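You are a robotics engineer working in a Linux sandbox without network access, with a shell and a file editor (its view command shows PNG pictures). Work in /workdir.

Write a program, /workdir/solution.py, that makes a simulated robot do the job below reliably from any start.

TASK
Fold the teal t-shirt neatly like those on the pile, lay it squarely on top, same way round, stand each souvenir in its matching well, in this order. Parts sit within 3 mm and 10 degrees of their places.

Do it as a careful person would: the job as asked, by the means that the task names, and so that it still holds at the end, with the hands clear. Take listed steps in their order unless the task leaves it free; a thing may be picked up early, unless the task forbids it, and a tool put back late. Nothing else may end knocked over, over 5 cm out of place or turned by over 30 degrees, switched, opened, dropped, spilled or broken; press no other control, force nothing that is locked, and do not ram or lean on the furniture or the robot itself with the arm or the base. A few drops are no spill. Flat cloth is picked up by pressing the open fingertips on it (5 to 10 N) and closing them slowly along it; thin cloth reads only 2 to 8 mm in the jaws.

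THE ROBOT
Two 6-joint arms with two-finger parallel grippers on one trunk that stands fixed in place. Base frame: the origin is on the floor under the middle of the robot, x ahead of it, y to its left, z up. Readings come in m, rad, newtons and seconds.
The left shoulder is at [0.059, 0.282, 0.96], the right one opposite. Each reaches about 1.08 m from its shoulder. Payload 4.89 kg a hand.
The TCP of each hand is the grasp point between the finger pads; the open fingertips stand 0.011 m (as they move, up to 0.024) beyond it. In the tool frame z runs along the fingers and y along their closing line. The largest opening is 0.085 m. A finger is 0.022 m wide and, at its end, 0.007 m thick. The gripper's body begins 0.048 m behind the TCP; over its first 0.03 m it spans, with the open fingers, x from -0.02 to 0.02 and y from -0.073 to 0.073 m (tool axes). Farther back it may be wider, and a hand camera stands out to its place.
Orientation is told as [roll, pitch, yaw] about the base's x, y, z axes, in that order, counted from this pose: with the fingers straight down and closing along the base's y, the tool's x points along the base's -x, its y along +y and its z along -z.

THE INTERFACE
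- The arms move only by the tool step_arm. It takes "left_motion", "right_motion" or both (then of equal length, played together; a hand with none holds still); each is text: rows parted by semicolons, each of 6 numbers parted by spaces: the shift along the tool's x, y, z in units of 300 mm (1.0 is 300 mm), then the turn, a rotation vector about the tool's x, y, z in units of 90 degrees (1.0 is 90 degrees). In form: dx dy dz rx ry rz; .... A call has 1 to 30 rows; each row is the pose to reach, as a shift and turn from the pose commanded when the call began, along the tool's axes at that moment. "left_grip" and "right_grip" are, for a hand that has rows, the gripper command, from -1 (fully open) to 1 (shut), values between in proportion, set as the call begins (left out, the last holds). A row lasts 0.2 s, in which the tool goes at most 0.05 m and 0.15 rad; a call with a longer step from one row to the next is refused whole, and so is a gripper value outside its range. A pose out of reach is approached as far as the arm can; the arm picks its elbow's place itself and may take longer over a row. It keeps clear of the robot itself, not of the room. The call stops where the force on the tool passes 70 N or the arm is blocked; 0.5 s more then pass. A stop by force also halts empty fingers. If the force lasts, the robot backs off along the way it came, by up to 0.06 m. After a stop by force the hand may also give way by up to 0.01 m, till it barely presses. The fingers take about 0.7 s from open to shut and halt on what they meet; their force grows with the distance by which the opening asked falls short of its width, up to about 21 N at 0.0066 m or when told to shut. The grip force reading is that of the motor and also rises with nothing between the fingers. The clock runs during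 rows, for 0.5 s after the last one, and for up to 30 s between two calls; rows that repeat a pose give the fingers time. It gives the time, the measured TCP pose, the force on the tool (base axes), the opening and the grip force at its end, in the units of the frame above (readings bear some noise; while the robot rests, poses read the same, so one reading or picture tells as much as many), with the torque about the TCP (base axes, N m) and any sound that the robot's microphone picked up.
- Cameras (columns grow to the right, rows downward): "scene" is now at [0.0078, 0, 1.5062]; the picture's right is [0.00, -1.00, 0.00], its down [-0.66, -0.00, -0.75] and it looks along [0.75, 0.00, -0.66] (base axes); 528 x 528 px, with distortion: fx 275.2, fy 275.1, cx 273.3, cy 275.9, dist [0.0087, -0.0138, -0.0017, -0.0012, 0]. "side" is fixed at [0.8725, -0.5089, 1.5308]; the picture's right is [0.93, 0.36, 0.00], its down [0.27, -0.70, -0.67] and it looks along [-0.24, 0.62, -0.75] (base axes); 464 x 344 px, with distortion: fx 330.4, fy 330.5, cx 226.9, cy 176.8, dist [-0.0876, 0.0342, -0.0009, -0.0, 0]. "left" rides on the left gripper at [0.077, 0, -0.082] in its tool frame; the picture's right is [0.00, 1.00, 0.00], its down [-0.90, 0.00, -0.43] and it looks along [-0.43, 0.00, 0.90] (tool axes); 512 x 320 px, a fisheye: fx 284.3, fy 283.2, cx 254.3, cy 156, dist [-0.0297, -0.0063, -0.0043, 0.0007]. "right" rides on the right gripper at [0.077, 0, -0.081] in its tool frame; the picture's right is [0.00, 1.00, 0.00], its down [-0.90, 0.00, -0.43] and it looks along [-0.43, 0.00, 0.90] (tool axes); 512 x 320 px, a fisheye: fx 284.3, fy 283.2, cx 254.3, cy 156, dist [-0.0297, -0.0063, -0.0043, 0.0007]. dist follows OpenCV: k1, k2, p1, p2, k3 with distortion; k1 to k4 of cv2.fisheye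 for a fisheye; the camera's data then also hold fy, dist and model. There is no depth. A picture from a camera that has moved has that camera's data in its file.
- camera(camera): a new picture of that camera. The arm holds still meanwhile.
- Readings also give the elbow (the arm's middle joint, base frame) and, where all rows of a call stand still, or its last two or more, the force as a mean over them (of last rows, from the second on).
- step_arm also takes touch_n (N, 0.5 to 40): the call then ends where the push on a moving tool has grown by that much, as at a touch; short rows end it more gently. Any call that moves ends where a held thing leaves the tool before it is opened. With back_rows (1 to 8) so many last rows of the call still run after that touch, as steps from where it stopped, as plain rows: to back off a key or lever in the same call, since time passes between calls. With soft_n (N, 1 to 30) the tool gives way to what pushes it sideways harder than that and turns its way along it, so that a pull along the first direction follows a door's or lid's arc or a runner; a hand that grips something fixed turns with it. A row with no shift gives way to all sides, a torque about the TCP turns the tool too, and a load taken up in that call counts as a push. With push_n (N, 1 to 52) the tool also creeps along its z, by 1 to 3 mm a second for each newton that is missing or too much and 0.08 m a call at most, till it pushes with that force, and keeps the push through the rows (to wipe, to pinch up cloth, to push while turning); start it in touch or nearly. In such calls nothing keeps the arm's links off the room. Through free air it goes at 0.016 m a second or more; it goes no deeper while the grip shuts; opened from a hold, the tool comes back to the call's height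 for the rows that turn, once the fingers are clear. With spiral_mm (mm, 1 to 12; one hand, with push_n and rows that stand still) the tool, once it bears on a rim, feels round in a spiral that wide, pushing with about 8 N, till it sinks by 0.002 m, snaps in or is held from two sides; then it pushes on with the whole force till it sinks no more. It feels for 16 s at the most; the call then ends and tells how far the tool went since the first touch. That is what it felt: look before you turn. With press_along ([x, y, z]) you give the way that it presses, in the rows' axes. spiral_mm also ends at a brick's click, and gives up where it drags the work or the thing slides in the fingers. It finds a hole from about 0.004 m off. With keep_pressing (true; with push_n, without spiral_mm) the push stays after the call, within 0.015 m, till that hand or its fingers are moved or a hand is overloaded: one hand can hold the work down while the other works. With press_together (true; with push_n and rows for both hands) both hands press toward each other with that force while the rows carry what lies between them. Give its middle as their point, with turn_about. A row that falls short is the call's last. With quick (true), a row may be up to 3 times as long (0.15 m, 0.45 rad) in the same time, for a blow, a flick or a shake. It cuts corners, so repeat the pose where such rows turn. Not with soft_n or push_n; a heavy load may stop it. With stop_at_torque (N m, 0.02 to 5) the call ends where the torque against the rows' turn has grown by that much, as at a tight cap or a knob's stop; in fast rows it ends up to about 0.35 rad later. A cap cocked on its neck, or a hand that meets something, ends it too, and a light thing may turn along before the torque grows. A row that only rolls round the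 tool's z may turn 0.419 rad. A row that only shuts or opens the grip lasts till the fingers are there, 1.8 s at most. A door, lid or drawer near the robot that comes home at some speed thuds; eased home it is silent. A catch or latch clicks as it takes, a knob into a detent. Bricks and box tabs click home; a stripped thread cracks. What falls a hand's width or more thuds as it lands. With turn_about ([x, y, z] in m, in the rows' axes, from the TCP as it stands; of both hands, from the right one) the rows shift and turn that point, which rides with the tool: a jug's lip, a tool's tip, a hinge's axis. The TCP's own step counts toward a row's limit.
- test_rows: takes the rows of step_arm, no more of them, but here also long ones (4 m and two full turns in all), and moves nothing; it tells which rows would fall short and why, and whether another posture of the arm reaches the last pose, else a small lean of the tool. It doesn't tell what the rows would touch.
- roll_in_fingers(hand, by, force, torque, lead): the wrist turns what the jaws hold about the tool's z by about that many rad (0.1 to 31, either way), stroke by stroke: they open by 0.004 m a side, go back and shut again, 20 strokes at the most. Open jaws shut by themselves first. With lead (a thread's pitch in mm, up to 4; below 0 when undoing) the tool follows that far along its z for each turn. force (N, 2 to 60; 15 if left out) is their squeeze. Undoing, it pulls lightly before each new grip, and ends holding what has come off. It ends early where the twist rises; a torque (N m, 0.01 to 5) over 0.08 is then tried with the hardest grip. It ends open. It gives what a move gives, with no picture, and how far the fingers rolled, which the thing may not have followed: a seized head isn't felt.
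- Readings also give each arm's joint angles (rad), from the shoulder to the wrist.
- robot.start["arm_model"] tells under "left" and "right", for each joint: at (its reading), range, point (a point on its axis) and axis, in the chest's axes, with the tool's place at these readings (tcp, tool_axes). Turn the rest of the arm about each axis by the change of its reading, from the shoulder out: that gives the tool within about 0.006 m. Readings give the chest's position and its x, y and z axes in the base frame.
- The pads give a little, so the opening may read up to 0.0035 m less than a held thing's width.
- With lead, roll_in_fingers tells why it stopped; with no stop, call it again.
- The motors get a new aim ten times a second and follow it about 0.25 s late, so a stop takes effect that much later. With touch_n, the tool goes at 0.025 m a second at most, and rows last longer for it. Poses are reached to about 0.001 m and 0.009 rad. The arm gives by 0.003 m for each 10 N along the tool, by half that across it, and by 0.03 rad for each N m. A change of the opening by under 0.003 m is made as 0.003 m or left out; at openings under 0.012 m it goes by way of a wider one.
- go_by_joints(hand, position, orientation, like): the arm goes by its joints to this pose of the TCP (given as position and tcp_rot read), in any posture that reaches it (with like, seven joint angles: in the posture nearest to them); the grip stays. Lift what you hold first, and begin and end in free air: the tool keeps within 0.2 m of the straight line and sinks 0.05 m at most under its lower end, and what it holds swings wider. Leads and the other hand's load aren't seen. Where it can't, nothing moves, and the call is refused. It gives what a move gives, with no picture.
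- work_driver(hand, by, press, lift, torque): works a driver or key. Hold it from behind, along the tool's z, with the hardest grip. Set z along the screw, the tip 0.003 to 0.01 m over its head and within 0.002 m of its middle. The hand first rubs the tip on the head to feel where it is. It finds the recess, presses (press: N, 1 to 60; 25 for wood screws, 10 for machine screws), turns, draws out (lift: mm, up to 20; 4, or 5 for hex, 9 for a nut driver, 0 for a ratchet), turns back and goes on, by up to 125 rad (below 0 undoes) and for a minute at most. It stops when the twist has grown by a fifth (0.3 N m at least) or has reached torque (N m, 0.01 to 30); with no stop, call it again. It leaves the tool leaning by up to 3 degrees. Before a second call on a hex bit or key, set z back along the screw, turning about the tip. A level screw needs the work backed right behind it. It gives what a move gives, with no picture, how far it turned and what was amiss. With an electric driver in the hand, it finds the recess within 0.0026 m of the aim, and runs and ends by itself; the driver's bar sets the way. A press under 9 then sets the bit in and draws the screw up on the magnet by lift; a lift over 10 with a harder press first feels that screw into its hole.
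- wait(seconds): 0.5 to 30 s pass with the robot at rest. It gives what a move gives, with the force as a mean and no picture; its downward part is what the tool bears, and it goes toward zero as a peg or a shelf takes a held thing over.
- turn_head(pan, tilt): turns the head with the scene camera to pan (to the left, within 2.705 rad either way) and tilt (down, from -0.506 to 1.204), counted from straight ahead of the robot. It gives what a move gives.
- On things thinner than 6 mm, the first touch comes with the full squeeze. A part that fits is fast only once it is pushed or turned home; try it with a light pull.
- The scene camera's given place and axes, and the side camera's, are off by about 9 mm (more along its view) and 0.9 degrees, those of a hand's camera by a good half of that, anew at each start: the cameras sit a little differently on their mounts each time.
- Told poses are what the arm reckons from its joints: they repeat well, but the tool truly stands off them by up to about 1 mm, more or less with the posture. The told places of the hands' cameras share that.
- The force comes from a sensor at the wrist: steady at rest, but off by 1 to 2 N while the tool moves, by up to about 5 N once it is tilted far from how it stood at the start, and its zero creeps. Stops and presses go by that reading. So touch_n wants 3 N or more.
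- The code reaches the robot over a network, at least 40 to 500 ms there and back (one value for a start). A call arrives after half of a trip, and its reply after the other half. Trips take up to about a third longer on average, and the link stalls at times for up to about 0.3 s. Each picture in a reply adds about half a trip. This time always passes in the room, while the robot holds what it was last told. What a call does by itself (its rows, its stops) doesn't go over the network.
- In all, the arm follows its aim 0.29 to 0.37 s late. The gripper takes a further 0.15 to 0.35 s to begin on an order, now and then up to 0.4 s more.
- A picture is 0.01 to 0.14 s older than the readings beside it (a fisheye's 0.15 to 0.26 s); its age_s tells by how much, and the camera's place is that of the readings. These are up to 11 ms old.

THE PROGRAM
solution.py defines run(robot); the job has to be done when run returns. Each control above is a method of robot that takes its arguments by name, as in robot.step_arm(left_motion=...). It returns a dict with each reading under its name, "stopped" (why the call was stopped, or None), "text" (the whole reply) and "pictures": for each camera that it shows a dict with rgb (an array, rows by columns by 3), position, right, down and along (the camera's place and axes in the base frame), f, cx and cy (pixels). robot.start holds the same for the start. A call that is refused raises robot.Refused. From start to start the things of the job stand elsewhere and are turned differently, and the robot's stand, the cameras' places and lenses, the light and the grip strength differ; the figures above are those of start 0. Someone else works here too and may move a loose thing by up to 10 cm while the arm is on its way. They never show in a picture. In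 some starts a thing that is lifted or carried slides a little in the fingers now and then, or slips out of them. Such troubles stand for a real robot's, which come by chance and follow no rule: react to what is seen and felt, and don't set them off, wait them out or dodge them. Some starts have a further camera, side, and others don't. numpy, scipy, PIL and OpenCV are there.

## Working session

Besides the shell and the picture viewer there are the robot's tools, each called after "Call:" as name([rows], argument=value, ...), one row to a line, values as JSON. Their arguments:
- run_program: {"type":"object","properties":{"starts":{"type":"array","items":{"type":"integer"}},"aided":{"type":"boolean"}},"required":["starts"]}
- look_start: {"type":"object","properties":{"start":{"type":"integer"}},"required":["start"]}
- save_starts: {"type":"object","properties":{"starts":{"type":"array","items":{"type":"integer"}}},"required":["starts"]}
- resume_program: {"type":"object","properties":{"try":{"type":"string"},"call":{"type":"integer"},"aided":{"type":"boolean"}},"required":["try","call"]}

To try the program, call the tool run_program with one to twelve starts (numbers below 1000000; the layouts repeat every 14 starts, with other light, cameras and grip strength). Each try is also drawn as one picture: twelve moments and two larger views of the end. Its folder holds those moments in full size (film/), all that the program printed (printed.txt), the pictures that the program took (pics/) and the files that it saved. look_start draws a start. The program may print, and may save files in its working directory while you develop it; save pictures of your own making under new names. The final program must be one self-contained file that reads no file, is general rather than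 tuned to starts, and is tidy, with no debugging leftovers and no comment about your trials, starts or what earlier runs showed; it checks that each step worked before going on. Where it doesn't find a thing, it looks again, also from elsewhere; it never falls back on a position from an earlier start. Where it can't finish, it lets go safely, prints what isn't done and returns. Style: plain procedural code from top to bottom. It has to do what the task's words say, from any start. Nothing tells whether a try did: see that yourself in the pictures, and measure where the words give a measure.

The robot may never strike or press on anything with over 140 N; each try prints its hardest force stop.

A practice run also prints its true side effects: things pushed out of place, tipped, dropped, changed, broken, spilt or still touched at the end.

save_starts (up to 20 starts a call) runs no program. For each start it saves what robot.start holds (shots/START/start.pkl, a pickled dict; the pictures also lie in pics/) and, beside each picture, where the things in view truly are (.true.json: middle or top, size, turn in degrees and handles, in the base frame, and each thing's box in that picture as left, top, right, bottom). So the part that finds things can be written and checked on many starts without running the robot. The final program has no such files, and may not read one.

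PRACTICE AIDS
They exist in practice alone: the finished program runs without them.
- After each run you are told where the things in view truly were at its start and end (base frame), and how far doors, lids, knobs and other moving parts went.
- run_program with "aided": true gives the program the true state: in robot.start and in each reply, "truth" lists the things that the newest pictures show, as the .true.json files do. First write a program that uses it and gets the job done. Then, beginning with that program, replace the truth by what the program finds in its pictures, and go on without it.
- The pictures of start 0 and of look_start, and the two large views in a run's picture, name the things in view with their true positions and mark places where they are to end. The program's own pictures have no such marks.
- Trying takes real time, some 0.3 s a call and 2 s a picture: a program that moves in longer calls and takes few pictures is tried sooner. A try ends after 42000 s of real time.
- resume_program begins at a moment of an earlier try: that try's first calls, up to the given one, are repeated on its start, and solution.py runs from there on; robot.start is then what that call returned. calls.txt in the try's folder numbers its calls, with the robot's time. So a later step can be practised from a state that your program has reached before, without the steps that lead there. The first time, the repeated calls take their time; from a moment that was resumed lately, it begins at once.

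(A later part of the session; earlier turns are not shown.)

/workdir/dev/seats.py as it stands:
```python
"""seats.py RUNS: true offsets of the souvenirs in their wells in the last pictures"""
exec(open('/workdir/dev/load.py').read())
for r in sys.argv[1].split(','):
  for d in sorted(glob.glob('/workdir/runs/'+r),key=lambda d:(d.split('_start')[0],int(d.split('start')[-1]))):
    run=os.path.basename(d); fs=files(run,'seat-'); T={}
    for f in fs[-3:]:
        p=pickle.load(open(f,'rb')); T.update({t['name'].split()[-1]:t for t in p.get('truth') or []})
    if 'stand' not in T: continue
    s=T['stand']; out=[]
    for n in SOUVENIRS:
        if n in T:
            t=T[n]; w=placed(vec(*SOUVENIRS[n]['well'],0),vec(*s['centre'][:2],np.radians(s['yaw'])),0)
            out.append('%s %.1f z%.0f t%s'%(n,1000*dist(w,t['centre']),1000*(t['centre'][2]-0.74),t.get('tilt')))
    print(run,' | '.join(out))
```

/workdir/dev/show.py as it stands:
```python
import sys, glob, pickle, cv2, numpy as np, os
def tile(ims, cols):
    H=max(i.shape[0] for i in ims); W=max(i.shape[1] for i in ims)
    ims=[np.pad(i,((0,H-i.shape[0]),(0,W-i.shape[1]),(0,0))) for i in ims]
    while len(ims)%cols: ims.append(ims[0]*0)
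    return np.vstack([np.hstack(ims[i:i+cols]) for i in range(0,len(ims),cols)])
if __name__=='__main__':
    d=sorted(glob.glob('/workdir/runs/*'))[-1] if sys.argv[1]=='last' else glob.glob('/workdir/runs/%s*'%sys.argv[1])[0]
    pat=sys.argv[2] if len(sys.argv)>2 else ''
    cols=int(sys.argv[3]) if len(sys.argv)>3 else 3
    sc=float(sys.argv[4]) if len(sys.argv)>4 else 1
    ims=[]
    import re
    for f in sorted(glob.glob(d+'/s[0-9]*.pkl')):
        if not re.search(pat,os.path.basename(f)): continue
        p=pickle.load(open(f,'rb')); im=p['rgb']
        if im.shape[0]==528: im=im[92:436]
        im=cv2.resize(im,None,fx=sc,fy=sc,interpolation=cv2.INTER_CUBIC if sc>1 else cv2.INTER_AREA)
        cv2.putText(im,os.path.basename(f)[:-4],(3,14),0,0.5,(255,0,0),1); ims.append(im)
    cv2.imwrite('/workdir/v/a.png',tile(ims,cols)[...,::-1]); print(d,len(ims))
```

```bash
cd /workdir && cat src/d_carry.py
```

```text
# ---------------------------------------------------------------- finding and moving rigid things

VIEWPOINTS = [(0.68, 0.22), (0.68, 0.0), (0.86, 0.3), (0.84, 0.05), (0.66, 0.42), (0.68, -0.22), (0.84, -0.2),
              (0.8, 0.5)]


def make_way(hand):
    """Send the other hand to its rest."""
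    other = OTHER[hand]
    if np.linalg.norm(aim(other)[0] - rest_pose(other)[0]) > 0.05:
        travel({other: rest_pose(other)}, 0.9)


def view_from(x, y):
    """A picture of the table from a hand above this place."""
    hand = 'left' if y > -0.1 else 'right'
    make_way(hand)
    spot = vec(x, y, 1.0)
    yaw = 0.5 * outward(hand, spot)
    travel({hand: (spot, down(yaw, max(least_tilt(hand, spot, yaw) or 0, 0.05)))}, 0.9, {hand: WIDE}, settle=2)
    return photo(hand)


def looking_at(hand, point, height, yaw=None, aside=0.3):
    """The steepest pose from which a hand's camera, so high over a point, sees it clear of the fingers."""
    yaw = outward(hand, point) if yaw is None else yaw
    for lean in np.arange(0.2, 1.2, 0.05):
        axes = down(yaw, lean - aside)
        pose = point + (UP - heading(yaw) * np.tan(lean)) * height - axes @ vec(0.077, 0, -0.082), axes
        if reachable(hand, *pose):
            break
    return pose


def survey(names):
    """Look from one place after another till the named souvenirs, or the stand, have been seen."""
    missing = list(names)
    for x, y in VIEWPOINTS:
        picture = view_from(x, y)
        for name in list(missing):
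            found = find_stand(picture) if name == 'stand' else find_souvenir(picture, name)
            if found is not None:
                state[name] = found
                missing.remove(name)
                compare(name)  #D
        if not missing:
            return
    raise Setback('cannot find the ' + ' and the '.join(missing))


def hand_hull(gap):
    """Points on the fingers, the gripper's body and its camera, in tool axes."""
    sections = ((tip_depth(gap), 0.0075, 0.011), (0.005, 0.009, 0.011), (-0.012, 0.014, 0.011), (-0.025, 0.03, 0.015),
                (-0.045, 0.04, 0.02))
    fingers = [(x * half, s * (gap / 2 + y * out), z) for z, out, half in sections
               for s in (-1, 1) for x in (-1, 0, 1) for y in (0, 0.5, 1)]
    body = [(x, y, -0.06) for x in (-0.035, 0, 0.035) for y in (-0.04, 0, 0.04)]
    camera = [(x, y, z) for x, z in ((0.059, -0.07), (0.095, -0.088), (0.082, -0.117), (0.077, -0.079))
              for y in (-0.02, 0, 0.02)]
    return np.array(fingers + body + camera)


def obstacles(skip):
    """What stands on the table, as rows of x, y, yaw, half length, half width and top."""
    rows = [(*state['stand'], STAND_SIZE[0] / 2, STAND_SIZE[1] / 2, STAND_TOP)] if skip != 'stand' else []
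    for name in SOUVENIRS:
        if name != skip:
            shape = resting(name, state[name]['rest'])[0]
            low, high = shape.min(axis=0), shape.max(axis=0)
            middle = placed((low + high) / 2, state[name]['where'], 0)
            rows.append((*middle[:2], state[name]['where'][2], *(high - low)[:2] / 2, state[name]['floor'] + high[2]))
    return np.array(rows + [(x, y, 0, 0.008, 0.008, TABLE + 0.022) for x, y in state['heap']])


def room(points, boxes):
    """How far the points stay clear of the boxes and of the table."""
    x, y = points[:, :1] - boxes[:, 0], points[:, 1:2] - boxes[:, 1]
    cos, sin = np.cos(boxes[:, 2]), np.sin(boxes[:, 2])
    beside = np.maximum(np.abs(x * cos + y * sin) - boxes[:, 3], np.abs(y * cos - x * sin) - boxes[:, 4])
    return min(np.maximum(beside, 2.5 * (points[:, 2:] - boxes[:, 5])).min(), 2.5 * (points[:, 2].min() - TABLE))


def middle_of(name, spot):
    origin, axes = frame_of(name, spot)
    return origin + axes @ np.mean(SOUVENIRS[name]['shape'], axis=0)


def carried(pose, before, after):
    """Where a pose gets to when it rides with a frame from `before` to `after`."""
    turn = after[1] @ before[1].T
    return after[0] + turn @ (pose[0] - before[0]), turn @ pose[1]


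def grasps(name):
    """Tool poses and widths that take a souvenir between level fingers, the most upright first."""
    part, (origin, axes) = SOUVENIRS[name], frame_of(name, state[name])
    widths = part['widths']
    middle = origin + axes[:, 2] * (part['grip'] + 0.008)
    lowest = state[name]['floor'] + (part['grip'] if state[name]['rest'] is UPRIGHT else 0.003)
    for tilt in (0, 0.15, -0.15, 0.3, -0.3, 0.45, -0.45, 0.6, -0.6, 0.72, -0.72, -0.85, -1.0):
        for k in range(0, 24, 6 if len(widths) == 2 else 1):
            closing, width = axes @ heading(k * np.pi / 12), widths[k // 6 % len(widths)]
            if abs(closing[2]) < 0.05:
                tool = down(bearing(closing) - np.pi / 2, tilt)
                tip = middle + tool[:, 2] * 0.008
                tip[2] = max(tip[2], lowest + 0.011 * abs(np.sin(tilt)))
                yield tips_at(tip, tool, width), width


def backed(pose, length=0.065):
    """The pose drawn back along the fingers."""
    return pose[0] - pose[1][:, 2] * length, pose[1]


def serves(hand, pose, rise):
    """Whether a hand reaches a pose and so far above it, clear of the table and of the other arm at rest."""
    p, axes = pose
    return SIDE[hand] * p[1] > -0.2 and axes[2, 2] < -0.55 and reachable(hand, p, axes) and reachable(hand, p + UP * rise, axes)


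def plan_carry(name, spots):
    """The roomiest and most upright way to take a souvenir to one of the spots (best first), or None."""
    boxes, here, best = obstacles(name), frame_of(name, state[name]), None
    for pick, width in grasps(name):
        tilt = np.arccos(np.clip(-pick[1][2, 2], -1, 1))
        if best and best['score'] > 1.2 - tilt:
            break
        able = [hand for hand in HANDS if serves(hand, pick, 0.03)]
        gap = max(width, 0.028 * (name == 'pawn')) + 0.014
        clear = room(pick[0] + hand_hull(gap) @ pick[1].T, boxes) if able else -1
        for rank, spot in enumerate(spots if clear > -0.012 else []):
            put = carried(pick, here, frame_of(name, spot))
            for hand in able:
                if serves(hand, put, 0.06):
                    least = min(clear, room(put[0] + hand_hull(width + 0.008) @ put[1].T, boxes), 0.006)
                    rolls = abs(posture(hand, *pick)[3]) + abs(posture(hand, *put)[3])
                    score = 240 * least - tilt - 0.05 * rolls - 0.02 * rank
                    if least > (0.0005 if 'well' in spot else -0.012) and (not best or score > best['score']):
                        best = dict(score=score, hand=hand, pick=pick, put=put, width=width, gap=gap, spot=spot)
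            if best and best['spot'] is spot and best['pick'] is pick:
                break
    return best


def free_spots(name, xs, ys, nearest, rest=UPRIGHT, yaws=None):
    """Places on the table with room for a souvenir and the fingers, nearest to a point first."""
    boxes = obstacles(name)
    places = [vec(x, y, TABLE + 0.05) for x in xs for y in ys]
    boxes[:, 5] = 2.0
    places = sorted((p for p in places if room(p[None], boxes) > 0.042), key=lambda p: dist(p, nearest))[:10]
    return [dict(where=vec(p[0], p[1], yaw), rest=rest, floor=TABLE) for p in places
            for yaw in ([state[name]['where'][2]] if yaws is None else yaws)]


def plan_step(name, spots):
    """A carry to the spots, or else one that stands the souvenir up or brings it where both hands reach."""
    now = state[name]
    plan = plan_carry(name, spots) if now['rest'] is UPRIGHT and now['floor'] == TABLE else None
    middle = np.arange(state['near'] + 0.08, 0.86, 0.025), np.arange(-0.08, 0.36, 0.025)
    turns = np.arange(8) * np.pi / 4
    if now['rest'] is not UPRIGHT:
        # One that stands on its head is turned over in two steps, by way of its side.
        rest = UPRIGHT if now['rest'][2, 2] > -0.9 else spin(SOUVENIRS[name]['falls'][0])
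        plan = plan_carry(name, free_spots(name, *middle, (0.75, 0.15), rest, turns))
    if plan is None:
        # A toppled one is laid with its foot away from the robot, so that tilted fingers can stand it up.
        foot = bearing(-now['rest'][:, 2]) if now['rest'] is not UPRIGHT else None
        yaws = now['where'][2] + vec(0.7, -0.7, 0) if foot is None else -foot + vec(0, -0.5, 0.5, -1.2, 1.2)
        plan = plan_carry(name, free_spots(name, *middle, (0.75, 0.05), now['rest'], yaws))
    if plan is None:
        raise Setback('cannot reach the ' + name)
    return plan


def holding(hand, width):
    return abs(opening(hand) - width) < 0.0045


def take(name, plan):
    """Look at a souvenir from close by and grasp it. Returns the tool's pose, or None if that has to be redone."""
    hand, planned = plan['hand'], frame_of(name, state[name])
    make_way(hand)
    travel({hand: backed(plan['pick'])}, 0.84, {hand: plan['gap']}, settle=2)
    found = find_souvenir(photo(hand), name)
    if found is None:
        relocate(name, hand)
        return None
    if found['misfit'] > 0.0012 > state[name]['misfit'] and dist(middle_of(name, found), middle_of(name, state[name])) < 0.015:
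        found = state[name]
    elif len(SOUVENIRS[name]['widths']) == 1 and abs(found['rest'][2, 2]) > 0.9:
        found['where'][2] = state[name]['where'][2]
    elif found['rest'] is UPRIGHT:
        period = np.pi if name == 'house' else np.pi / 2
        found['where'][2] = state[name]['where'][2] + wrap(found['where'][2] - state[name]['where'][2], period)
    state[name] = found
    compare(name)  #D
    seen = frame_of(name, found)
    if np.linalg.norm(seen[0] - planned[0]) > 0.012 or angle_between(seen[1], planned[1]) > 0.35:
        return None
    pick = carried(plan['pick'], planned, seen)
    move({hand: backed(pick, 0.04)}, 0.12)
    if move({hand: pick}, 0.025, touch_n=8):
        grip({hand: 0.0})
        log('took', name, opening(hand), force(hand))  #D
        if holding(hand, plan['width']):
            return pick
    let_go(hand, plan['gap'])
    return None


def let_go(hand, gap):
    """Open the fingers and draw them back."""
    grip({hand: gap}, 2)
    move({hand: backed(aim(hand))}, 0.2, settle=2)


def bring(hand, name, put, above=0.0):
    """Carry what the hand holds to above a pose, clear of all that stands along the way. Tells if it still holds it."""
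    boxes, start, width = obstacles(name), aim(hand), opening(hand)
    way = np.linspace(start[0], put[0], 20)
    passed = [box[5] for box in boxes if min(dist(p, box) for p in way) < 0.06 + np.hypot(box[3], box[4])]
    height = max(passed + [TABLE]) + 0.015 + max(start[0][2] - state[name]['floor'], 0.04)
    travel({hand: raised(hand, put, max(height, put[0][2] + above))}, height, speed=0.22, settle=2)
    return opening(hand) > width - 0.004


def set_down(hand, put):
    """Lower what the hand holds till it bears on something. Returns how far above the pose that was."""
    move({hand: (put[0] + UP * 0.012, put[1])}, 0.12)
    move({hand: (put[0] - UP * 0.005, put[1])}, 0.025, touch_n=4)
    return measured(hand)[0][2] - put[0][2]


def look_at_stand(hand, well=None):
    """Measure the stand anew from where the hand is. Tells whether it was seen, with the named well."""
    picture = photo(hand)
    where, wells = fit_stand(picture, state['stand'])
    log('stand wells', wells)  #D
    if not (well in wells if well else len(wells) >= max(3 - len(state['seated']), 1)):
        where = find_stand(picture)
    if where is not None:
        where[2] = state['stand'][2] + wrap(where[2] - state['stand'][2])
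        state['stand'] = where
        compare('stand')  #D
    for name in state['seated']:
        state[name]['where'] = well_of(name)
    return where is not None


def insert(hand, name, put):
    """Lower a held souvenir into its well, feeling round for the well if it bears on the rim."""
    for _ in range(3):
        before = level(state['stand'], 0), spin(UP * state['stand'][2])
        if not look_at_stand(hand, name):
            return False
        after = level(state['stand'], 0), spin(UP * state['stand'][2])
        put = carried(put, before, after)
        if dist(before[0], after[0]) < 0.01 or not reachable(hand, *put):
            break
        travel({hand: raised(hand, put, aim(hand)[0][2])}, aim(hand)[0][2], speed=0.2, settle=2)
    if not reachable(hand, *put):
        return False
    move({hand: (put[0] + UP * 0.045, put[1])}, 0.15)
    above = set_down(hand, put)
    log('insert', name, 'above', above, force(hand)); inspect(hand, name)  #D
    if name == 'pawn':
        # Held by its head, it would swivel if it were dragged, so it is lifted for each try.
        for way in np.radians([0, 180, 60, 240, 120, 300]):
            if above > 0.003:
                above = set_down(hand, (put[0] + put[1] @ heading(way) * [0.002, 0.002, 0], put[1]))
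                log('tap', way, above); inspect(hand, name)  #D
    elif above > 0.003:
        play({hand: [aim(hand)] * 3}, push_n=8, spiral_mm=4, press_along=list(aim(hand)[1].T @ -UP))
        above = measured(hand)[0][2] - put[0][2]
        log('spiral', name, 'above', above, measured(hand)[0] - put[0], force(hand)); inspect(hand, name)  #D
    return above < 0.003


def relocate(name, hand):
    """Find a souvenir again: from where the hand is, from above its last place, or else from all over the table."""
    found = find_souvenir(photo(hand), name)
    if found is None:
        travel({hand: looking_at(hand, level(aim(hand)[0], TABLE), 0.24)}, 0.86, {hand: WIDE}, settle=2)
        found = find_souvenir(photo(hand), name)
    if found is None:
        survey([name])
    else:
        state[name] = found
        compare(name)  #D


def carry(name, spots):
    """One step of a souvenir toward the spots: look, grasp, carry, set down, let go and look again."""
    if state[name]['rest'] is not UPRIGHT:
        middle = middle_of(name, state[name])
        hand = 'left' if middle[1] > -0.1 else 'right'
        make_way(hand)
        travel({hand: looking_at(hand, middle, 0.18)}, 0.86, {hand: WIDE}, settle=2)
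        relocate(name, hand)
    plan = plan_step(name, spots)
    hand, spot = plan['hand'], plan['spot']
    log('plan', name, hand, plan['score'], 'tilt', [round(np.degrees(np.arccos(min(1, -plan[k][1][2, 2])))) for k in ('pick', 'put')], spot['where'], 'well' in spot)  #D
    pick = take(name, plan)
    if pick is None:
        return
    put = carried(pick, frame_of(name, state[name]), frame_of(name, spot))
    held = bring(hand, name, put, 0.065 * ('well' in spot))
    inserted = held and 'well' in spot and insert(hand, name, put)
    if held and 'well' in spot and not inserted:
        move({hand: raised(hand, aim(hand), aim(hand)[0][2] + 0.03)}, 0.1)
        held, spot, put = bring(hand, name, pick), state[name], pick
    if not held:
        travel({hand: looking_at(hand, level(aim(hand)[0], TABLE), 0.24)}, 0.86, {hand: WIDE}, settle=2)
    else:
        if not inserted:
            set_down(hand, put)
        let_go(hand, plan['width'] + 0.009)
        state[name] = dict(spot, where=well_of(name) if inserted else spot['where'], misfit=0.002)
    if inserted and not looks_seated(photo(hand), name):
        travel({hand: looking_at(hand, level(well_of(name), STAND_TOP), 0.2)}, 0.86, {hand: WIDE}, settle=2)
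        look_at_stand(hand)
        inserted = looks_seated(photo(hand), name)
    if inserted:
        state['seated'].append(name)
    else:
        relocate(name, hand)


def seat(name):
    """Stand a souvenir in its well."""
    for _ in range(10):
        well, count = well_of(name), {'house': 2, 'cube': 4, 'tower': 4}.get(name, 12)
        yaws = sorted(well[2] + np.arange(count) * 2 * np.pi / count, key=lambda a: abs(wrap(a - state[name]['where'][2])))
        carry(name, [dict(where=vec(*well[:2], yaw), rest=UPRIGHT, floor=STAND_TOP - WELL_DEPTH, well=True) for yaw in yaws])
        if name in state['seated']:
            return
    raise Setback('the %s is not in its well' % name)


def stand_grasp(where, end, yaw, tilt):
    """The tool pose with one finger in the stand's middle well and the other beyond one of its ends."""
    tip = placed(vec(0, end * 0.0425, 0), where, TABLE + 0.0085 + 0.011 * abs(np.sin(tilt)))
    return tips_at(tip, down(where[2] + yaw, tilt), 0.06)


def plan_slide(goal):
    """The hand and the grasp that slide the stand farthest toward the goal, and how far that is."""
    here, boxes, plans = state['stand'], obstacles('stand'), []
    for hand, end, yaw, tilt in product(HANDS, (-1, 1), (0, np.pi), (0, 0.15, -0.15, 0.3, -0.3, 0.45, -0.45)):
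        share = -0.1
        for trial in np.linspace(0, 1, 11):
            p, axes = stand_grasp(here + (goal - here) * trial, end, yaw, tilt)
            if not serves(hand, (p, axes), 0.02) or room(p + hand_hull(0.072) @ axes.T, boxes) < 0.003:
                break
            share = trial
        if share > 0:
            roll = posture(hand, *stand_grasp(here, end, yaw, tilt))[3]
            plans.append((10 * share - abs(tilt) - 0.1 * abs(roll), hand, (end, yaw, tilt), share))
    if not plans:
        raise Setback('cannot reach the stand')
    return max(plans)[1:]


def slide_stand(goal, tolerance):
    """Slide the stand to (x, y, yaw)."""
    for _ in range(6):
        planned = state['stand']
        goal = vec(goal[0], goal[1], planned[2] + wrap(goal[2] - planned[2]))
        if dist(planned, goal) < tolerance and abs(goal[2] - planned[2]) < 10 * tolerance:
            return
        hand, grasp, share = plan_slide(goal)
        log('slide', hand, grasp, share)  #D
        make_way(hand)
        travel({hand: backed(stand_grasp(planned, *grasp), 0.08)}, 0.86, {hand: 0.072}, settle=2)
        if look_at_stand(hand) and dist(state['stand'], planned) < 0.015:
            pick, end = stand_grasp(state['stand'], *grasp), planned + (goal - planned) * share
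            move({hand: [backed(pick, 0.04), backed(pick, 0.012)]}, 0.15)
            if move({hand: pick}, 0.025, touch_n=5):
                grip({hand: 0.0})
                log('stand held', opening(hand), force(hand))  #D
                if holding(hand, 0.059):
                    move({hand: stand_grasp(end, *grasp)}, 0.15, 0.5)
                    state['stand'] = end
            let_go(hand, 0.072)
        if not look_at_stand(hand):
            survey(['stand'])
    raise Setback('the stand will not slide')


def lane_distance(p, a, b):
    """Distance of a point from the stretch between two others."""
    way = np.subtract(b[:2], a[:2])
    share = np.clip(np.subtract(p[:2], a[:2]) @ way / max(way @ way, 1e-9), 0, 1)
    return dist(p, a[:2] + way * share)


def clear_lane(goal, border):
    """Park at the near left every souvenir that is right of the border or in the stand's way to the goal."""
    def in_the_way(p, margin):
        return p[1] < border + margin or lane_distance(p, state['stand'], goal) < 0.11 + margin

    for _ in range(20):
        names = [name for name in SOUVENIRS if in_the_way(state[name]['where'], 0) or state[name]['rest'] is not UPRIGHT]
        if not names:
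            return
        name = max(names, key=lambda n: room(level(state[n]['where'], TABLE + 0.02)[None], obstacles(n) + [0, 0, 0, 0, 0, 1]))
        xs, ys = np.arange(state['near'] + 0.05, 1.0, 0.015), np.arange(border + 0.015, state['left'] - 0.04, 0.015)
        spots = [spot for x in xs for spot in free_spots(name, [x], ys, (x, border)) if not in_the_way(spot['where'], 0.01)]
        carry(name, sorted(spots, key=lambda spot: dist(spot['where'], (state['near'], border + 0.05)))[:12])
    raise Setback('cannot clear the table')
```

```bash
cd /workdir && cat src/z_dev.py && grep -v '!!' runs/020_start3/log.txt | cut -c1-220 | sed -n 1,200p | grep -n -A70 'seat-vase' | head -120
```

```text
# ---------------------------------------------------------------- dev hooks
import pickle, time, traceback
DEV = dict(n=0, tag='', truth={}, t0=time.time())
def log(*a):
    with open('log.txt', 'a') as f: print('[%.1f|%d]' % (state['reading']['t'], time.time() - DEV['t0']), *[np.round(x, 4).tolist() if isinstance(x, (np.ndarray, float, np.floating)) else x for x in a], file=f)
def tag(t):
    DEV['tag'] = t; log('==', t)
def check_reply(r, paths, done):
    keys = ('_mean force', '_position', '_tcp_rot', '_force', '_torque', '_width', '_joint', '_elbow', 'chest', 'head pan', 'joints allow')
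    nt = [l for l in r['text'].split('\n') if not (any(k in l[:26] for k in keys) or l.startswith('t: '))]
    for h, p in paths.items():
        e, a = np.linalg.norm(measured(h)[0] - p[-1][0]), angle_between(measured(h)[1], p[-1][1])
        if done and (e > 0.005 or a > 0.04): log('   off', h, e, a, force(h))
    if nt or r['stopped'] or not done: log('   !!', done, (r['stopped'] or '')[:90], [x[:170] for x in nt if x != r['stopped']])
_call = call
def call(control, **arguments):
    r = _call(control, **arguments)
    if control == 'camera':
        DEV['last'] = r.get('truth') or []
        DEV['truth'].update({(t['name'].split()[-1] if 'folded' not in t['name'] else 'pile'): t for t in DEV['last'][::-1]})
    return r
def keep(camera, picture):
    DEV['n'] += 1
    pickle.dump(dict(picture, truth=DEV['last'], mount=dict(state['mount']), state={k: v for k, v in state['reading'].items() if k not in ('pictures', 'truth', 'text', 'arm_model')}), open('s%03d_%s_%s.pkl' % (DEV['n'], DEV['tag'], camera), 'wb'))
def compare(name):
    t = DEV['truth'].get(name); w = state[name]['where'] if name in SOUVENIRS else state[name]
    extra = ['misfit %.2f' % (state[name]['misfit'] * 1000), '' if state[name]['rest'] is UPRIGHT else 'LYING'] if name in SOUVENIRS else []
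    if t and name == 'pile': t = max([x for x in DEV['last'] if 'folded' in x['name']] or [t], key=lambda x: x['centre'][2])
    if t: log('  see', name, w, 'err', np.round((w[:2] - t['centre'][:2]) * 1000, 1), round(float(np.degrees(wrap(w[2] - np.radians(t.get('yaw', 0)), np.pi / 2))), 1), 'tilt', t.get('tilt'), *extra)
    else: log('  see', name, w, *extra)
def inspect(hand, name):
    photo(hand); t, s = DEV['truth'].get(name), DEV['truth'].get('stand')
    if t and s:
        w = placed(vec(*SOUVENIRS[name]['well'], 0), vec(*s['centre'][:2], np.radians(s['yaw'])), 0)
        log('  true', name, np.array(t['centre']) - w, t.get('yaw'), s['yaw'], 'tilt', t.get('tilt'), 'in tool', measured(hand)[1].T @ (t['centre'] - measured(hand)[0]))
def views(t):
    old = DEV['tag']; DEV['tag'] = old + '-' + t
    photo('scene'); s = DEV['truth'].get('t-shirt') or {}
    if DEV.get('side', True):
        try: photo('side')
        except Exception: DEV['side'] = False
    log('  view', t, {k: v for k, v in s.items() if k in ('own_corners', 'neck', 'size', 'centre', 'top_z', 'lies_open', 'yaw')})
    DEV['tag'] = old
def true_corner(p):
    s = DEV['truth'].get('t-shirt')
    if s and 'own_corners' in s:
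        C = np.array(s['own_corners']); i = int(np.argmin(np.hypot(*(C[:, :2] - p[:2]).T))); log('  nearest corner', i, C[i] - p)
40:[70.0|139] == seat-vase
41-[73.1|147] ends 0.02019999921321869 0.0044999998062849045 -0.0137
42-[73.1|147] ends 0.02810000069439411 0.0 -0.2173
43-[73.1|147] ends 0.017400000244379044 0.01940000057220459 -0.1206
44-[73.1|147] ends 0.017400000244379044 0.019700000062584877 -0.1163
45-[73.1|147] ends 0.0215000007301569 0.00419999985024333 -0.0128
46-[73.1|147] ends 0.02250000089406967 0.004600000102072954 0.1615
47-[73.1|147] ends 0.01979999989271164 0.017500000074505806 0.1174
48-[73.1|147] ends 0.01979999989271164 0.01730000041425228 0.1144
49-[73.1|147]   see vase [0.6432, 0.1675, 5.0452] err [22.2, 7.5] -3.9 tilt 81 misfit 0.59 LYING
50-[73.1|148] plan vase left 0.6181 tilt [41, 49] [0.749, 0.145, 0.0] False
51-[76.0|153] ends 0.027300000190734863 0.0 0.0828
52-[76.0|153] ends 0.02590000070631504 0.0 -0.7178
53-[76.0|153] ends 0.019700000062584877 0.020600000396370888 -0.9024
54-[76.0|153] ends 0.0203000009059906 0.020500000566244125 -0.8996
55-[76.0|153] ends 0.026200000196695328 0.0 -0.5971
56-[76.0|153] ends 0.0284000001847744 0.0 0.3046
57-[76.0|153] ends 0.024399999529123306 0.014700000174343586 0.8859
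58-[76.0|153] ends 0.02410000003874302 0.011699999682605267 0.873
59-[76.0|155] ends 0.027300000190734863 0.0 0.1117
60-[76.0|155] ends 0.025800000876188278 0.0 -0.722
61-[76.0|155] ends 0.019999999552965164 0.020600000396370888 -0.9022
62-[76.0|155] ends 0.019700000062584877 0.020999999716877937 -0.901
63-[76.0|155] ends 0.026200000196695328 0.0 -0.594
64-[76.0|155] ends 0.028300000354647636 0.0 0.2983
65-[76.0|155] ends 0.023800000548362732 0.013799999840557575 0.8844
66-[76.0|155] ends 0.02410000003874302 0.011599999852478504 0.8715
67-[79.3|160] ends 0.022199999541044235 0.0 -0.0057
68-[79.3|160] ends 0.027799999341368675 0.0 -0.3142
69-[79.3|160] ends 0.017400000244379044 0.02019999921321869 -0.3172
70-[79.3|160] ends 0.017400000244379044 0.02019999921321869 -0.3164
71-[79.3|160] ends 0.02250000089406967 0.0 -0.0199
72-[79.3|160] ends 0.023000000044703484 0.008299999870359898 0.3407
73-[79.3|160] ends 0.01979999989271164 0.017500000074505806 0.3153
74-[79.3|160] ends 0.01979999989271164 0.01759999990463257 0.3151
75-[79.3|160]   see vase [0.6419, 0.168, 5.0518] err [20.9, 8.0] -3.6 tilt 81 misfit 0.48 LYING
76-[81.4|163] ends 0.019999999552965164 0.004699999932199717 -0.0089
77-[81.4|163] ends 0.02810000069439411 0.0 -0.2295
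78-[81.4|163] ends 0.017400000244379044 0.019700000062584877 -0.1289
79-[81.4|163] ends 0.017400000244379044 0.019600000232458115 -0.1266
80-[81.4|163] ends 0.022700000554323196 0.0038999998942017555 -0.0187
81-[81.4|163] ends 0.0215000007301569 0.003700000001117587 0.1756
82-[81.4|163] ends 0.019899999722838402 0.016899999231100082 0.126
83-[81.4|163] ends 0.019899999722838402 0.016899999231100082 0.125
84-[81.4|163]   see vase [0.6429, 0.1678, 5.0514] err [21.9, 7.8] -3.6 tilt 81 misfit 0.42 LYING
85-[81.4|163] plan vase left 0.6177 tilt [41, 49] [0.749, 0.145, 0.0] False
86-[84.3|169] ends 0.0272000003606081 0.0 0.1211
87-[84.3|169] ends 0.025699999183416367 0.0 -0.7508
88-[84.3|169] ends 0.019999999552965164 0.021299999207258224 -0.9039
89-[84.3|169] ends 0.019500000402331352 0.020999999716877937 -0.9032
90-[84.3|169] ends 0.026599999517202377 0.0 -0.5869
91-[84.3|169] ends 0.02850000001490116 0.0 0.3233
92-[84.3|169] ends 0.02410000003874302 0.0142000000923872 0.8872
93-[84.3|169] ends 0.02419999986886978 0.011300000362098217 0.873
94-[84.3|170] ends 0.0272000003606081 0.0 0.1312
95-[84.3|170] ends 0.025699999183416367 0.0 -0.75
96-[84.3|170] ends 0.019999999552965164 0.021299999207258224 -0.9041
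97-[84.3|170] ends 0.019500000402331352 0.021199999377131462 -0.9029
98-[84.3|170] ends 0.026499999687075615 0.0 -0.588
99-[84.3|170] ends 0.028300000354647636 0.0 0.3107
100-[84.3|170] ends 0.02410000003874302 0.0142000000923872 0.8872
101-[84.3|170] ends 0.024299999698996544 0.01140000019222498 0.8727
102-[87.5|176] ends 0.021700000390410423 0.0 -0.0025
103-[87.5|176] ends 0.027699999511241913 0.0 -0.3184
104-[87.5|176] ends 0.017100000753998756 0.019500000402331352 -0.3211
105-[87.5|176] ends 0.017100000753998756 0.019600000232458115 -0.3202
106-[87.5|176] ends 0.023000000044703484 0.0 -0.0141
107-[87.5|176] ends 0.023099999874830246 0.00800000037997961 0.344
108-[87.5|176] ends 0.019500000402331352 0.016899999231100082 0.3193
109-[87.5|176] ends 0.01940000057220459 0.016899999231100082 0.3189
110-[87.5|176]   see vase [0.6429, 0.1679, 5.0447] err [21.9, 7.9] -4.0 tilt 81 misfit 0.48 LYING
```

```bash
cd /workdir && python3 dev/seats.py '020_*' 2>&1 | tail -30; ls dev
```

```text
020_start0 house 1.0 z26 t0 | cube 0.8 z20 t0 | vase 99.0 z12 t81 | pawn 1.4 z30 t0 | tower 1.2 z35 t0
020_start1 house 0.0 z26 t0 | cube 1.4 z20 t0 | vase 0.4 z31 t0 | pawn 0.7 z30 t0 | tower 0.7 z35 t0
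020_start2 house 0.0 z26 t0 | cube 0.8 z20 t0 | vase 1.0 z31 t0 | pawn 1.3 z30 t0 | tower 0.6 z35 t0
020_start3 house 1.0 z26 t0 | cube 1.2 z20 t0 | vase 262.9 z12 t81 | pawn 0.2 z30 t0 | tower 0.7 z35 t0
020_start4 house 0.0 z26 t0 | cube 1.2 z20 t0 | vase 155.3 z12 t81 | pawn 1.7 z30 t0 | tower 1.1 z35 t0
020_start5 house 0.0 z26 t0 | cube 1.0 z20 t0 | vase 121.5 z12 t81 | pawn 1.8 z30 t0 | tower 0.4 z35 t0
020_start6 house 1.4 z26 t0 | cube 0.5 z20 t0 | vase 2.6 z31 t0 | pawn 1.3 z30 t0 | tower 1.7 z35 t0
020_start7 house 0.0 z26 t0 | cube 1.4 z20 t0 | vase 286.5 z12 t81 | pawn 0.5 z30 t0 | tower 1.6 z35 t0
020_start8 house 0.0 z26 t0 | cube 0.3 z23 t16 | vase 149.2 z12 t81 | pawn 0.5 z30 t0 | tower 0.2 z35 t0
020_start9 house 0.0 z26 t0 | cube 1.1 z20 t0 | vase 0.4 z31 t0 | pawn 1.2 z30 t0 | tower 0.6 z35 t0
020_start10 house 1.0 z26 t0 | cube 1.2 z20 t0 | vase 108.8 z12 t81 | pawn 0.9 z30 t0 | tower 0.5 z35 t0
020_start11 house 0.0 z26 t0 | cube 266.2 z12 t0 | vase 0.3 z31 t0 | pawn 1.4 z30 t0 | tower 1.2 z35 t0
build.sh
checks.py
clear0.py
cloth0.py
drift.py
exp1.py
exp2.py
exp3.py
fake.py
fake2.py
first.py
fold0.py
lib.py
links.py
load.py
looks.py
main_air.py
main_cloth.py
main_full.py
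main_pile.py
main_rigid.py
main_rigid2.py
mk.sh
multi.py
neck.py
neck2.py
onpile.py
ready.py
seats.py
show.py
sideview.py
t1.py
t10.py
t11.py
t12.py
t13.py
t14.py
t15.py
t16.py
t17.py
t18.py
t19.py
t2.py
t20.py
t21.py
t22.py
t23.py
t24.py
t25.py
t26.py
t27.py
t28.py
t3.py
t4.py
t5.py
t6.py
t7.py
t8.py
t9.py
top.py
touch.py
vases.pkl
vases.py
zoom.py
```

```bash
cd /workdir && cat dev/load.py && ls runs/020_start3 | sed -n 1,60p | tr '\n' ' ' && for s in 0 4 5 7 8 10; do echo "--- $s"; grep -v '!!\|ends' runs/020_start$s/log.txt | cut -c1-170 | awk '/seat-vase/,/seat-pawn/' | head -14; done
```

```text
"""exec the src sections into one namespace for offline tests"""
import glob, pickle, os, sys, json, re, time
sys.path.insert(0, '/workdir/dev')
from show import tile
for f in sorted(glob.glob('/workdir/src/[a-y]_*.py')): exec(compile(open(f).read(), f, 'exec'))
def log(*a): pass
def reset(): state.update(mount={}, table_colour={}, seated=[], due=[], heap=[])
def tool_of(st, h):
    r, p, y = st[h + '_tcp_rot']; return np.array(st[h + '_position']), down(y, -p, r)
def pic(f):
    p = pickle.load(open(f, 'rb')); cam = f[:-4].split('_')[-1]
    q = prepared(cam, dict(p), tool_of(p['state'], cam) if cam in HANDS else None); q['cam'] = cam; q['file'] = f
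    q['T'] = {t['name'].split()[-1] if 'folded' not in t['name'] else 'pile': t for t in (p.get('truth') or [])[::-1]}
    return q
def files(run, pat): return [f for f in sorted(glob.glob('/workdir/runs/%s/s[0-9]*.pkl' % run)) if re.search(pat, os.path.basename(f))]
def save(ims, cols): cv2.imwrite('/workdir/v/a.png', tile(ims, cols)[..., ::-1])
np.set_printoptions(precision=4, suppress=True, linewidth=170)
reset()
def fused(ps, box, step=0.002, z=TABLE + 0.003):
    """colour top view from the best picture per place; x up, y left"""
    best = out = None
    for p in ps:
        ch = [top_view(p, p['rgb'][..., c], box, step, z) for c in range(3)]; places = ch[0][1]
        im = np.stack([c[0] for c in ch], -1)
        w = top_view(p, ~own_fingers(p) * 1.0, box, step, z)[0] ** 4 / np.linalg.norm(places - p['position'], axis=-1)
        if best is None: best, out = w, im
        else: out = np.where((w > best)[..., None], im, out); best = np.maximum(best, w)
    return np.ascontiguousarray(np.clip(out[::-1, ::-1] * 1.15, 0, 255).astype(np.uint8))
def px(p, box, step=0.002): return int((box[3] - p[1]) / step), int((box[1] - p[0]) / step)
def looks(run, pat):
    """pairs of pictures taken by look_at_cloth"""
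    fs = files(run, pat + '_(left|right)'); out = []
    for a, b in zip(fs, fs[1:]):
        if a.endswith('left.pkl') and b.endswith('right.pkl') and int(os.path.basename(b)[1:4]) == int(os.path.basename(a)[1:4]) + 1:
            if pickle.load(open(a, 'rb'))['state']['left_position'][2] > 1.0: out.append((a, b))
    return out
def load_look(pair):
    reset(); ps = []
    for f in pair:
        state['mount'] = pickle.load(open(f, 'rb'))['mount']; ps.append(pic(f))
    return ps
def drawn(ps, box, step=0.002, label=''):
    im = fused(ps, box, step); T = ps[-1]['T'].get('t-shirt') or ps[0]['T'].get('t-shirt')
    if T and 'own_corners' in T:
        for i, c in enumerate(T['own_corners'] + [T['neck']]): cv2.putText(im, '0123n'[i], tuple(np.array(px(c, box, step)) + (-4, 4)), 0, 0.4, (255, 0, 255), 1)
    cv2.putText(im, label or ps[0]['file'].split('start')[-1][:-9], (3, 12), 0, 0.42, (255, 0, 0), 1)
    return im
calls.txt film film.png log.txt pics printed.txt s001_ready_left.pkl s002_ready_right.pkl s003_ready_scene.pkl s004_ready_left.pkl s005_ready_right.pkl s006_ready_left.pkl s007_topple_left.pkl s008_topple_left.pkl s009_seat-house_left.pkl s010_seat-house_left.pkl s011_seat-house_left.pkl s012_seat-house_left.pkl s013_seat-cube_left.pkl s014_seat-cube_left.pkl s015_seat-cube_left.pkl s016_seat-cube_left.pkl s017_seat-cube_left.pkl s018_seat-vase_left.pkl s019_seat-vase_left.pkl s020_seat-vase_left.pkl s021_seat-vase_left.pkl s022_seat-vase_left.pkl s023_seat-vase_left.pkl s024_seat-vase_left.pkl s025_seat-vase_left.pkl s026_seat-vase_left.pkl s027_seat-vase_left.pkl s028_seat-vase_left.pkl s029_seat-vase_left.pkl s030_seat-vase_left.pkl s031_seat-vase_left.pkl s032_seat-vase_left.pkl s033_seat-vase_left.pkl s034_seat-vase_left.pkl s035_seat-vase_left.pkl s036_seat-vase_left.pkl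 s037_seat-vase_left.pkl s038_seat-vase_left.pkl s039_seat-vase_left.pkl s040_seat-vase_left.pkl s041_seat-vase_left.pkl s042_seat-vase_left.pkl s043_seat-vase_left.pkl s044_seat-vase_left.pkl s045_seat-vase_left.pkl s046_seat-vase_left.pkl s047_seat-vase_left.pkl s048_seat-vase_left.pkl s049_seat-vase_left.pkl s050_seat-vase_left.pkl s051_seat-vase_left.pkl s052_seat-vase_left.pkl s053_seat-vase_left.pkl s054_seat-vase_left.pkl --- 0
[113.1|212] == seat-vase
[116.7|219]   see vase [0.7608, 0.1899, 0.3117] err [-7.2, 20.9] -38.1 tilt 81 misfit 0.60 LYING
[116.7|219] plan vase left 0.6561 tilt [34, 56] [0.77, 0.145, 0.0] False
[121.2|229]   see vase [0.7598, 0.186, 0.3281] err [-8.2, 17.0] -37.2 tilt 81 misfit 0.75 LYING
[128.3|239] took vase 0.0256 [0.0, 1.5, -1.8]
[139.1|259]   see vase [0.7683, 0.1493, -0.1235] err [-1.7, 1.3] -24.1 tilt 180 misfit 0.74 LYING
[149.6|278]   see vase [0.7685, 0.1473, 0.1259] err [-1.5, -0.7] -9.8 tilt 180 misfit 0.41 LYING
[149.6|279] plan vase left -0.8253 tilt [49, 41] [0.77, 0.145, 0.0] False
[154.2|290]   see vase [0.77, 0.1436, 0.1259] err [0.0, -4.4] -9.8 tilt 180 misfit 0.63 LYING
[161.5|298] took vase 0.0256 [-0.9, 1.1, -1.6]
[172.2|317]   see vase [0.771, 0.1493, -0.0063] err [-0.0, 24.3] -37.4 tilt 81 misfit 1.07 LYING
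[176.1|323]   see vase [0.7703, 0.147, 0.0304] err [-0.7, 22.0] -35.3 tilt 81 misfit 0.58 LYING
[176.1|323] plan vase left 0.6674 tilt [34, 56] [0.77, 0.145, 0.0] False
[185.6|336]   see vase [0.7698, 0.1463, 0.0386] err [-1.2, 21.3] -34.8 tilt 81 misfit 0.65 LYING
--- 4
[66.3|134] == seat-vase
[68.2|138]   see vase [0.8278, 0.2088, 2.9883] err [-3.2, -23.2] -4.8 tilt 81 misfit 0.55 LYING
[68.2|138] plan vase left 0.6804 tilt [34, 56] [0.721, 0.17, 0.0] False
[71.2|146]   see vase [0.8248, 0.2114, 2.9423] err [-6.2, -20.6] -7.4 tilt 81 misfit 1.09 LYING
[76.3|155] took vase 0.0255 [-0.1, 0.3, 0.3]
[86.2|178]   see vase [0.721, 0.1759, 0.086] err [-0.0, 2.9] 39.9 tilt 180 misfit 0.78 LYING
[89.4|184]   see vase [0.7218, 0.1721, -0.0466] err [0.8, -0.9] 32.3 tilt 180 misfit 0.52 LYING
[89.4|185] plan vase left -0.8375 tilt [49, 41] [0.721, 0.17, 0.0] False
[92.9|192]   see vase [0.7199, 0.1703, -0.0466] err [-1.1, -2.7] 32.3 tilt 180 misfit 0.64 LYING
[98.0|200] took vase 0.0255 [-0.3, 1.1, 0.6]
[106.3|219]   see vase [0.7195, 0.1728, -0.0147] err [-0.5, 21.8] -6.8 tilt 81 misfit 1.66 LYING
[109.0|225]   see vase [0.7193, 0.1722, 0.0529] err [-0.7, 21.2] -3.0 tilt 81 misfit 0.56 LYING
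[109.0|225] plan vase left 0.6705 tilt [34, 56] [0.721, 0.17, 0.0] False
[115.9|240]   see vase [0.7195, 0.1709, 0.0396] err [-0.5, 19.9] -3.7 tilt 81 misfit 0.52 LYING
--- 5
[65.6|133] == seat-vase
[68.2|138]   see vase [0.8211, 0.3625, 0.0666] err [1.1, 0.5] 5.8 tilt 180 misfit 0.41 LYING
[68.2|138] plan vase left -0.8459 tilt [49, 41] [0.792, 0.145, 0.0] False
[72.3|148]   see vase [0.8207, 0.3595, 0.0666] err [0.7, -2.5] 5.8 tilt 180 misfit 0.59 LYING
[77.8|156] took vase 0.0256 [-0.6, -0.1, 1.0]
[87.6|177]   see vase [0.7934, 0.1485, 0.093] err [-1.6, 24.5] -32.7 tilt 81 misfit 1.35 LYING
[90.7|182]   see vase [0.7936, 0.147, 0.0827] err [-1.4, 23.0] -33.3 tilt 81 misfit 0.51 LYING
[90.7|182] plan vase left 0.665 tilt [34, 56] [0.792, 0.145, 0.0] False
[98.2|196]   see vase [0.7938, 0.1462, 0.0854] err [-1.2, 22.2] -33.1 tilt 81 misfit 0.62 LYING
[100.2|200]   see vase [0.7938, 0.1469, 0.0806] err [-1.2, 22.9] -33.4 tilt 81 misfit 0.47 LYING
[100.2|200] plan vase left 0.6652 tilt [34, 56] [0.792, 0.145, 0.0] False
[107.8|216]   see vase [0.7939, 0.1463, 0.0801] err [-1.1, 22.3] -33.4 tilt 81 misfit 0.55 LYING
[109.8|220]   see vase [0.7935, 0.1469, 0.0857] err [-1.5, 22.9] -33.1 tilt 81 misfit 0.52 LYING
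[109.8|220] plan vase left 0.6649 tilt [34, 56] [0.792, 0.145, 0.0] False
--- 7
[65.2|124] == seat-vase
[67.6|134]   see vase [0.7832, 0.3234, 4.7562] err [24.2, 1.4] 31.5 tilt 81 misfit 0.52 LYING
[67.6|134] plan vase left 0.5557 tilt [41, 49] [0.773, 0.145, 2.3562] False
[72.3|145]   see vase [0.7822, 0.3232, 4.7502] err [23.2, 1.2] 31.2 tilt 81 misfit 0.45 LYING
[74.1|150]   see vase [0.7829, 0.3229, 4.7423] err [23.9, 0.9] 30.7 tilt 81 misfit 0.43 LYING
[74.1|150] plan vase left 0.5551 tilt [41, 49] [0.773, 0.145, 2.3562] False
[78.8|159]   see vase [0.7821, 0.3234, 4.7583] err [23.1, 1.4] 31.6 tilt 81 misfit 0.46 LYING
[80.6|162]   see vase [0.7832, 0.3228, 4.7488] err [24.2, 0.8] 31.1 tilt 81 misfit 0.45 LYING
[80.6|162] plan vase left 0.5554 tilt [41, 49] [0.773, 0.145, 2.3562] False
[85.3|172]   see vase [0.7823, 0.3232, 4.7549] err [23.3, 1.2] 31.4 tilt 81 misfit 0.46 LYING
[87.2|175]   see vase [0.783, 0.323, 4.7538] err [24.0, 1.0] 31.4 tilt 81 misfit 0.50 LYING
[87.2|175] plan vase left 0.5557 tilt [41, 49] [0.773, 0.145, 2.3562] False
[91.8|184]   see vase [0.7821, 0.3235, 4.7619] err [23.1, 1.5] 31.8 tilt 81 misfit 0.46 LYING
[93.7|187]   see vase [0.7828, 0.3232, 4.7564] err [23.8, 1.2] 31.5 tilt 81 misfit 0.54 LYING
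--- 8
[83.2|173] == seat-vase
[85.6|177]   see vase [0.7973, 0.3644, 5.2605] err [20.3, 12.4] -42.6 tilt 81 misfit 0.51 LYING
[85.6|177] plan vase left 0.7475 tilt [34, 56] [0.721, 0.145, 0.0] False
[87.9|183]   see vase [0.7939, 0.3638, 5.2718] err [16.9, 11.8] -41.9 tilt 81 misfit 0.86 LYING
[93.2|191] took vase 0.0257 [-0.3, 2.8, -0.4]
[102.1|211]   see vase [0.7202, 0.1501, 0.1802] err [0.2, 2.1] 0.3 tilt 180 misfit 0.77 LYING
[105.4|217]   see vase [0.7212, 0.1476, -0.0733] err [1.2, -0.4] -14.2 tilt 180 misfit 0.54 LYING
[105.4|219] plan vase left -0.8347 tilt [49, 41] [0.721, 0.145, 0.0] False
[109.1|225]   see vase [0.7201, 0.146, -0.0733] err [0.1, -2.0] -14.2 tilt 180 misfit 0.70 LYING
[114.2|233] took vase 0.0257 [-0.4, 3.9, -1.5]
[122.8|256]   see vase [0.7205, 0.1516, -0.0021] err [0.5, 26.6] -37.1 tilt 81 misfit 1.03 LYING
[125.7|262]   see vase [0.72, 0.1475, 0.04] err [0.0, 22.5] -34.7 tilt 81 misfit 0.64 LYING
[125.7|262] plan vase left 0.6663 tilt [34, 56] [0.721, 0.145, 0.0] False
[132.7|280]   see vase [0.7194, 0.1466, 0.0452] err [-0.6, 21.6] -34.4 tilt 81 misfit 0.59 LYING
--- 10
[72.7|133] == seat-vase
[75.6|140]   see vase [0.842, 0.2339, 5.1579] err [20.0, 10.9] 4.5 tilt 81 misfit 0.60 LYING
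[75.6|140] plan vase left 0.7439 tilt [34, 56] [0.736, 0.145, 0.0] False
[80.6|152]   see vase [0.8407, 0.2331, 5.1585] err [18.7, 10.1] 4.6 tilt 81 misfit 0.52 LYING
[82.5|155]   see vase [0.8419, 0.2336, 5.1538] err [19.9, 10.6] 4.3 tilt 81 misfit 0.60 LYING
[82.5|155] plan vase left 0.7441 tilt [34, 56] [0.736, 0.145, 0.0] False
[87.5|165]   see vase [0.8408, 0.233, 5.1481] err [18.8, 10.0] 4.0 tilt 81 misfit 0.51 LYING
[89.4|168]   see vase [0.8418, 0.2336, 5.1501] err [19.8, 10.6] 4.1 tilt 81 misfit 0.55 LYING
[89.4|168] plan vase left 0.7443 tilt [34, 56] [0.736, 0.145, 0.0] False
[94.4|179]   see vase [0.8408, 0.233, 5.1526] err [18.8, 10.0] 4.2 tilt 81 misfit 0.54 LYING
[96.3|183]   see vase [0.842, 0.2334, 5.142] err [20.0, 10.4] 3.6 tilt 81 misfit 0.52 LYING
[96.3|183] plan vase left 0.7448 tilt [34, 56] [0.736, 0.145, 0.0] False
[101.3|193]   see vase [0.8406, 0.2333, 5.1478] err [18.6, 10.3] 3.9 tilt 81 misfit 0.53 LYING
[103.3|196]   see vase [0.8418, 0.2336, 5.1532] err [19.8, 10.6] 4.3 tilt 81 misfit 0.60 LYING
```

```bash
cd /workdir && echo '--- 11'; grep -v '!!\|ends' runs/020_start11/log.txt | cut -c1-170 | awk '/seat-cube/,/seat-vase/' | head -40; echo '--- 8'; grep -v 'ends' runs/020_start8/log.txt | cut -c1-200 | awk '/seat-cube/,/seat-vase/' | head -40
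```

```text
--- 11
[39.5|72] == seat-cube
[39.5|72] plan cube right 0.7045 tilt [41, 41] [0.806, -0.0752, 6.7151] True
[41.9|78]   see cube [1.0197, 0.0021, 0.4119] err [-4.3, -2.9] -1.4 tilt 0 misfit 0.54 
[47.7|89] took cube 0.0248 [-1.0, 0.2, 1.6]
[50.5|98] stand wells ['cube', 'pawn']
[50.5|98]   see stand [0.8557, -0.0779, 2.0013] err [-2.3, -0.9] -0.3 tilt 0
[54.4|107] insert cube above 0.0067 [-0.6, 0.5, 1.9]
[54.4|108]   true cube [0.0024, 0.0024, 0.766] -155.0 115.0 tilt 0 in tool [0.0052, 0.0013, 0.0301]
[72.0|150] spiral cube above 0.0064 [0.0006, 0.0004, 0.0064] [-2.3, 1.1, 8.6]
[72.0|151]   true cube [0.0084, 0.0055, 0.766] -155.0 114.0 tilt 1 in tool [0.0046, 0.001, 0.0303]
[76.2|161]    off right 0.0058 0.0145 [-1.0, 0.5, 1.1]
[77.8|165]    off right 0.0053 0.0145 [-0.9, 0.4, 1.1]
[82.3|175]   see cube [1.019, 0.0048, 0.4394] err [-4.0, -3.2] 0.2 tilt 0 misfit 0.51 
[82.3|175] plan cube right 0.7055 tilt [41, 41] [0.8052, -0.0749, 6.7137] True
[84.5|180]   see cube [1.0193, 0.0048, 0.429] err [-3.7, -3.2] -0.4 tilt 0 misfit 0.45 
[90.3|189] took cube 0.0253 [-0.8, 0.7, 1.9]
[93.1|197] stand wells ['cube', 'pawn']
[93.1|197]   see stand [0.8516, -0.0806, 1.9894] err [-1.4, -0.6] -0.0 tilt 0
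[97.0|205] insert cube above 0.0062 [-0.7, 0.3, 2.8]
[97.0|207]   true cube [0.0034, 0.0015, 0.766] -156.0 114.0 tilt 0 in tool [0.005, 0.0006, 0.0295]
[114.6|259] spiral cube above 0.006 [0.0004, -0.0007, 0.006] [-1.6, 4.9, 7.6]
[114.6|260]   true cube [0.0073, 0.0016, 0.766] -156.0 113.0 tilt 1 in tool [0.0045, 0.0004, 0.0299]
[118.8|271]    off right 0.0069 0.0135 [-0.6, 0.4, 1.3]
[120.5|277]    off right 0.0067 0.0135 [-0.4, 0.2, 1.3]
[125.1|288]   see cube [1.019, 0.0058, 0.4384] err [-4.0, -3.2] 0.1 tilt 0 misfit 0.53 
[125.1|288] plan cube right 0.7061 tilt [41, 41] [0.8012, -0.0771, 6.7018] True
[127.3|292]   see cube [1.0187, 0.0061, 0.4341] err [-4.3, -2.9] -0.1 tilt 0 misfit 0.54 
[133.1|299] took cube 0.0253 [-0.9, -0.2, 2.0]
[135.9|305] stand wells ['cube', 'vase', 'pawn']
[135.9|305]   see stand [0.8484, -0.0836, 1.9776] err [-1.6, -1.6] -0.7 tilt 0
[139.8|312] insert cube above 0.0059 [-0.5, 0.7, 2.6]
[139.8|313]   true cube [0.0034, 0.0005, 0.767] -156.0 114.0 tilt 0 in tool [0.004, 0.0005, 0.0286]
[157.4|348] spiral cube above 0.0055 [0.0002, -0.001, 0.0055] [-1.3, -1.7, 9.8]
[157.4|350]   true cube [0.0053, 0.0026, 0.766] -156.0 113.0 tilt 1 in tool [0.0046, 0.0003, 0.0291]
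[161.6|357]    off right 0.0076 0.0107 [-0.6, 0.0, 1.2]
[163.2|361]    off right 0.0072 0.012 [-0.9, 0.6, 1.4]
[167.8|374]   see cube [1.0196, 0.0046, 0.4329] err [-4.4, -2.4] -0.2 tilt 0 misfit 0.59 
[167.8|374] plan cube right 0.7068 tilt [41, 41] [0.798, -0.0794, 6.69] True
[170.1|379]   see cube [1.0193, 0.0045, 0.4286] err [-4.7, -2.5] -0.4 tilt 0 misfit 0.48 
[176.1|389] took cube 0.0253 [-1.0, 0.5, 1.2]
--- 8
[65.2|129] == seat-cube
[65.2|129] plan cube left 1.4017 tilt [0, 0] [0.8497, 0.1303, 7.7878] True
[68.5|138]   see cube [0.883, 0.304, 0.9727] err [0.0, 0.0] 1.7 tilt 0 misfit 0.52 
[73.8|149] took cube 0.0254 [0.0, 0.3, 0.4]
[76.5|157] stand wells ['cube', 'vase', 'pawn', 'tower']
[76.5|157]   see stand [0.8238, 0.0871, 6.2154] err [1.8, 1.1] 0.1 tilt 0
[80.0|165]    !! False stopped in row 4 (left hand): the force on the tool changed by as much as was asked; the c []
[80.0|165] insert cube above 0.0014 [0.0, 0.1, 1.1]
[80.0|167]   true cube [-0.0008, 0.0002, 0.766] 86.0 -4.0 tilt 0 in tool [0.0013, -0.0011, 0.0194]
[83.2|173] seated? cube [(np.float64(0.83), 1.1)]
[83.2|173] == seat-vase
```

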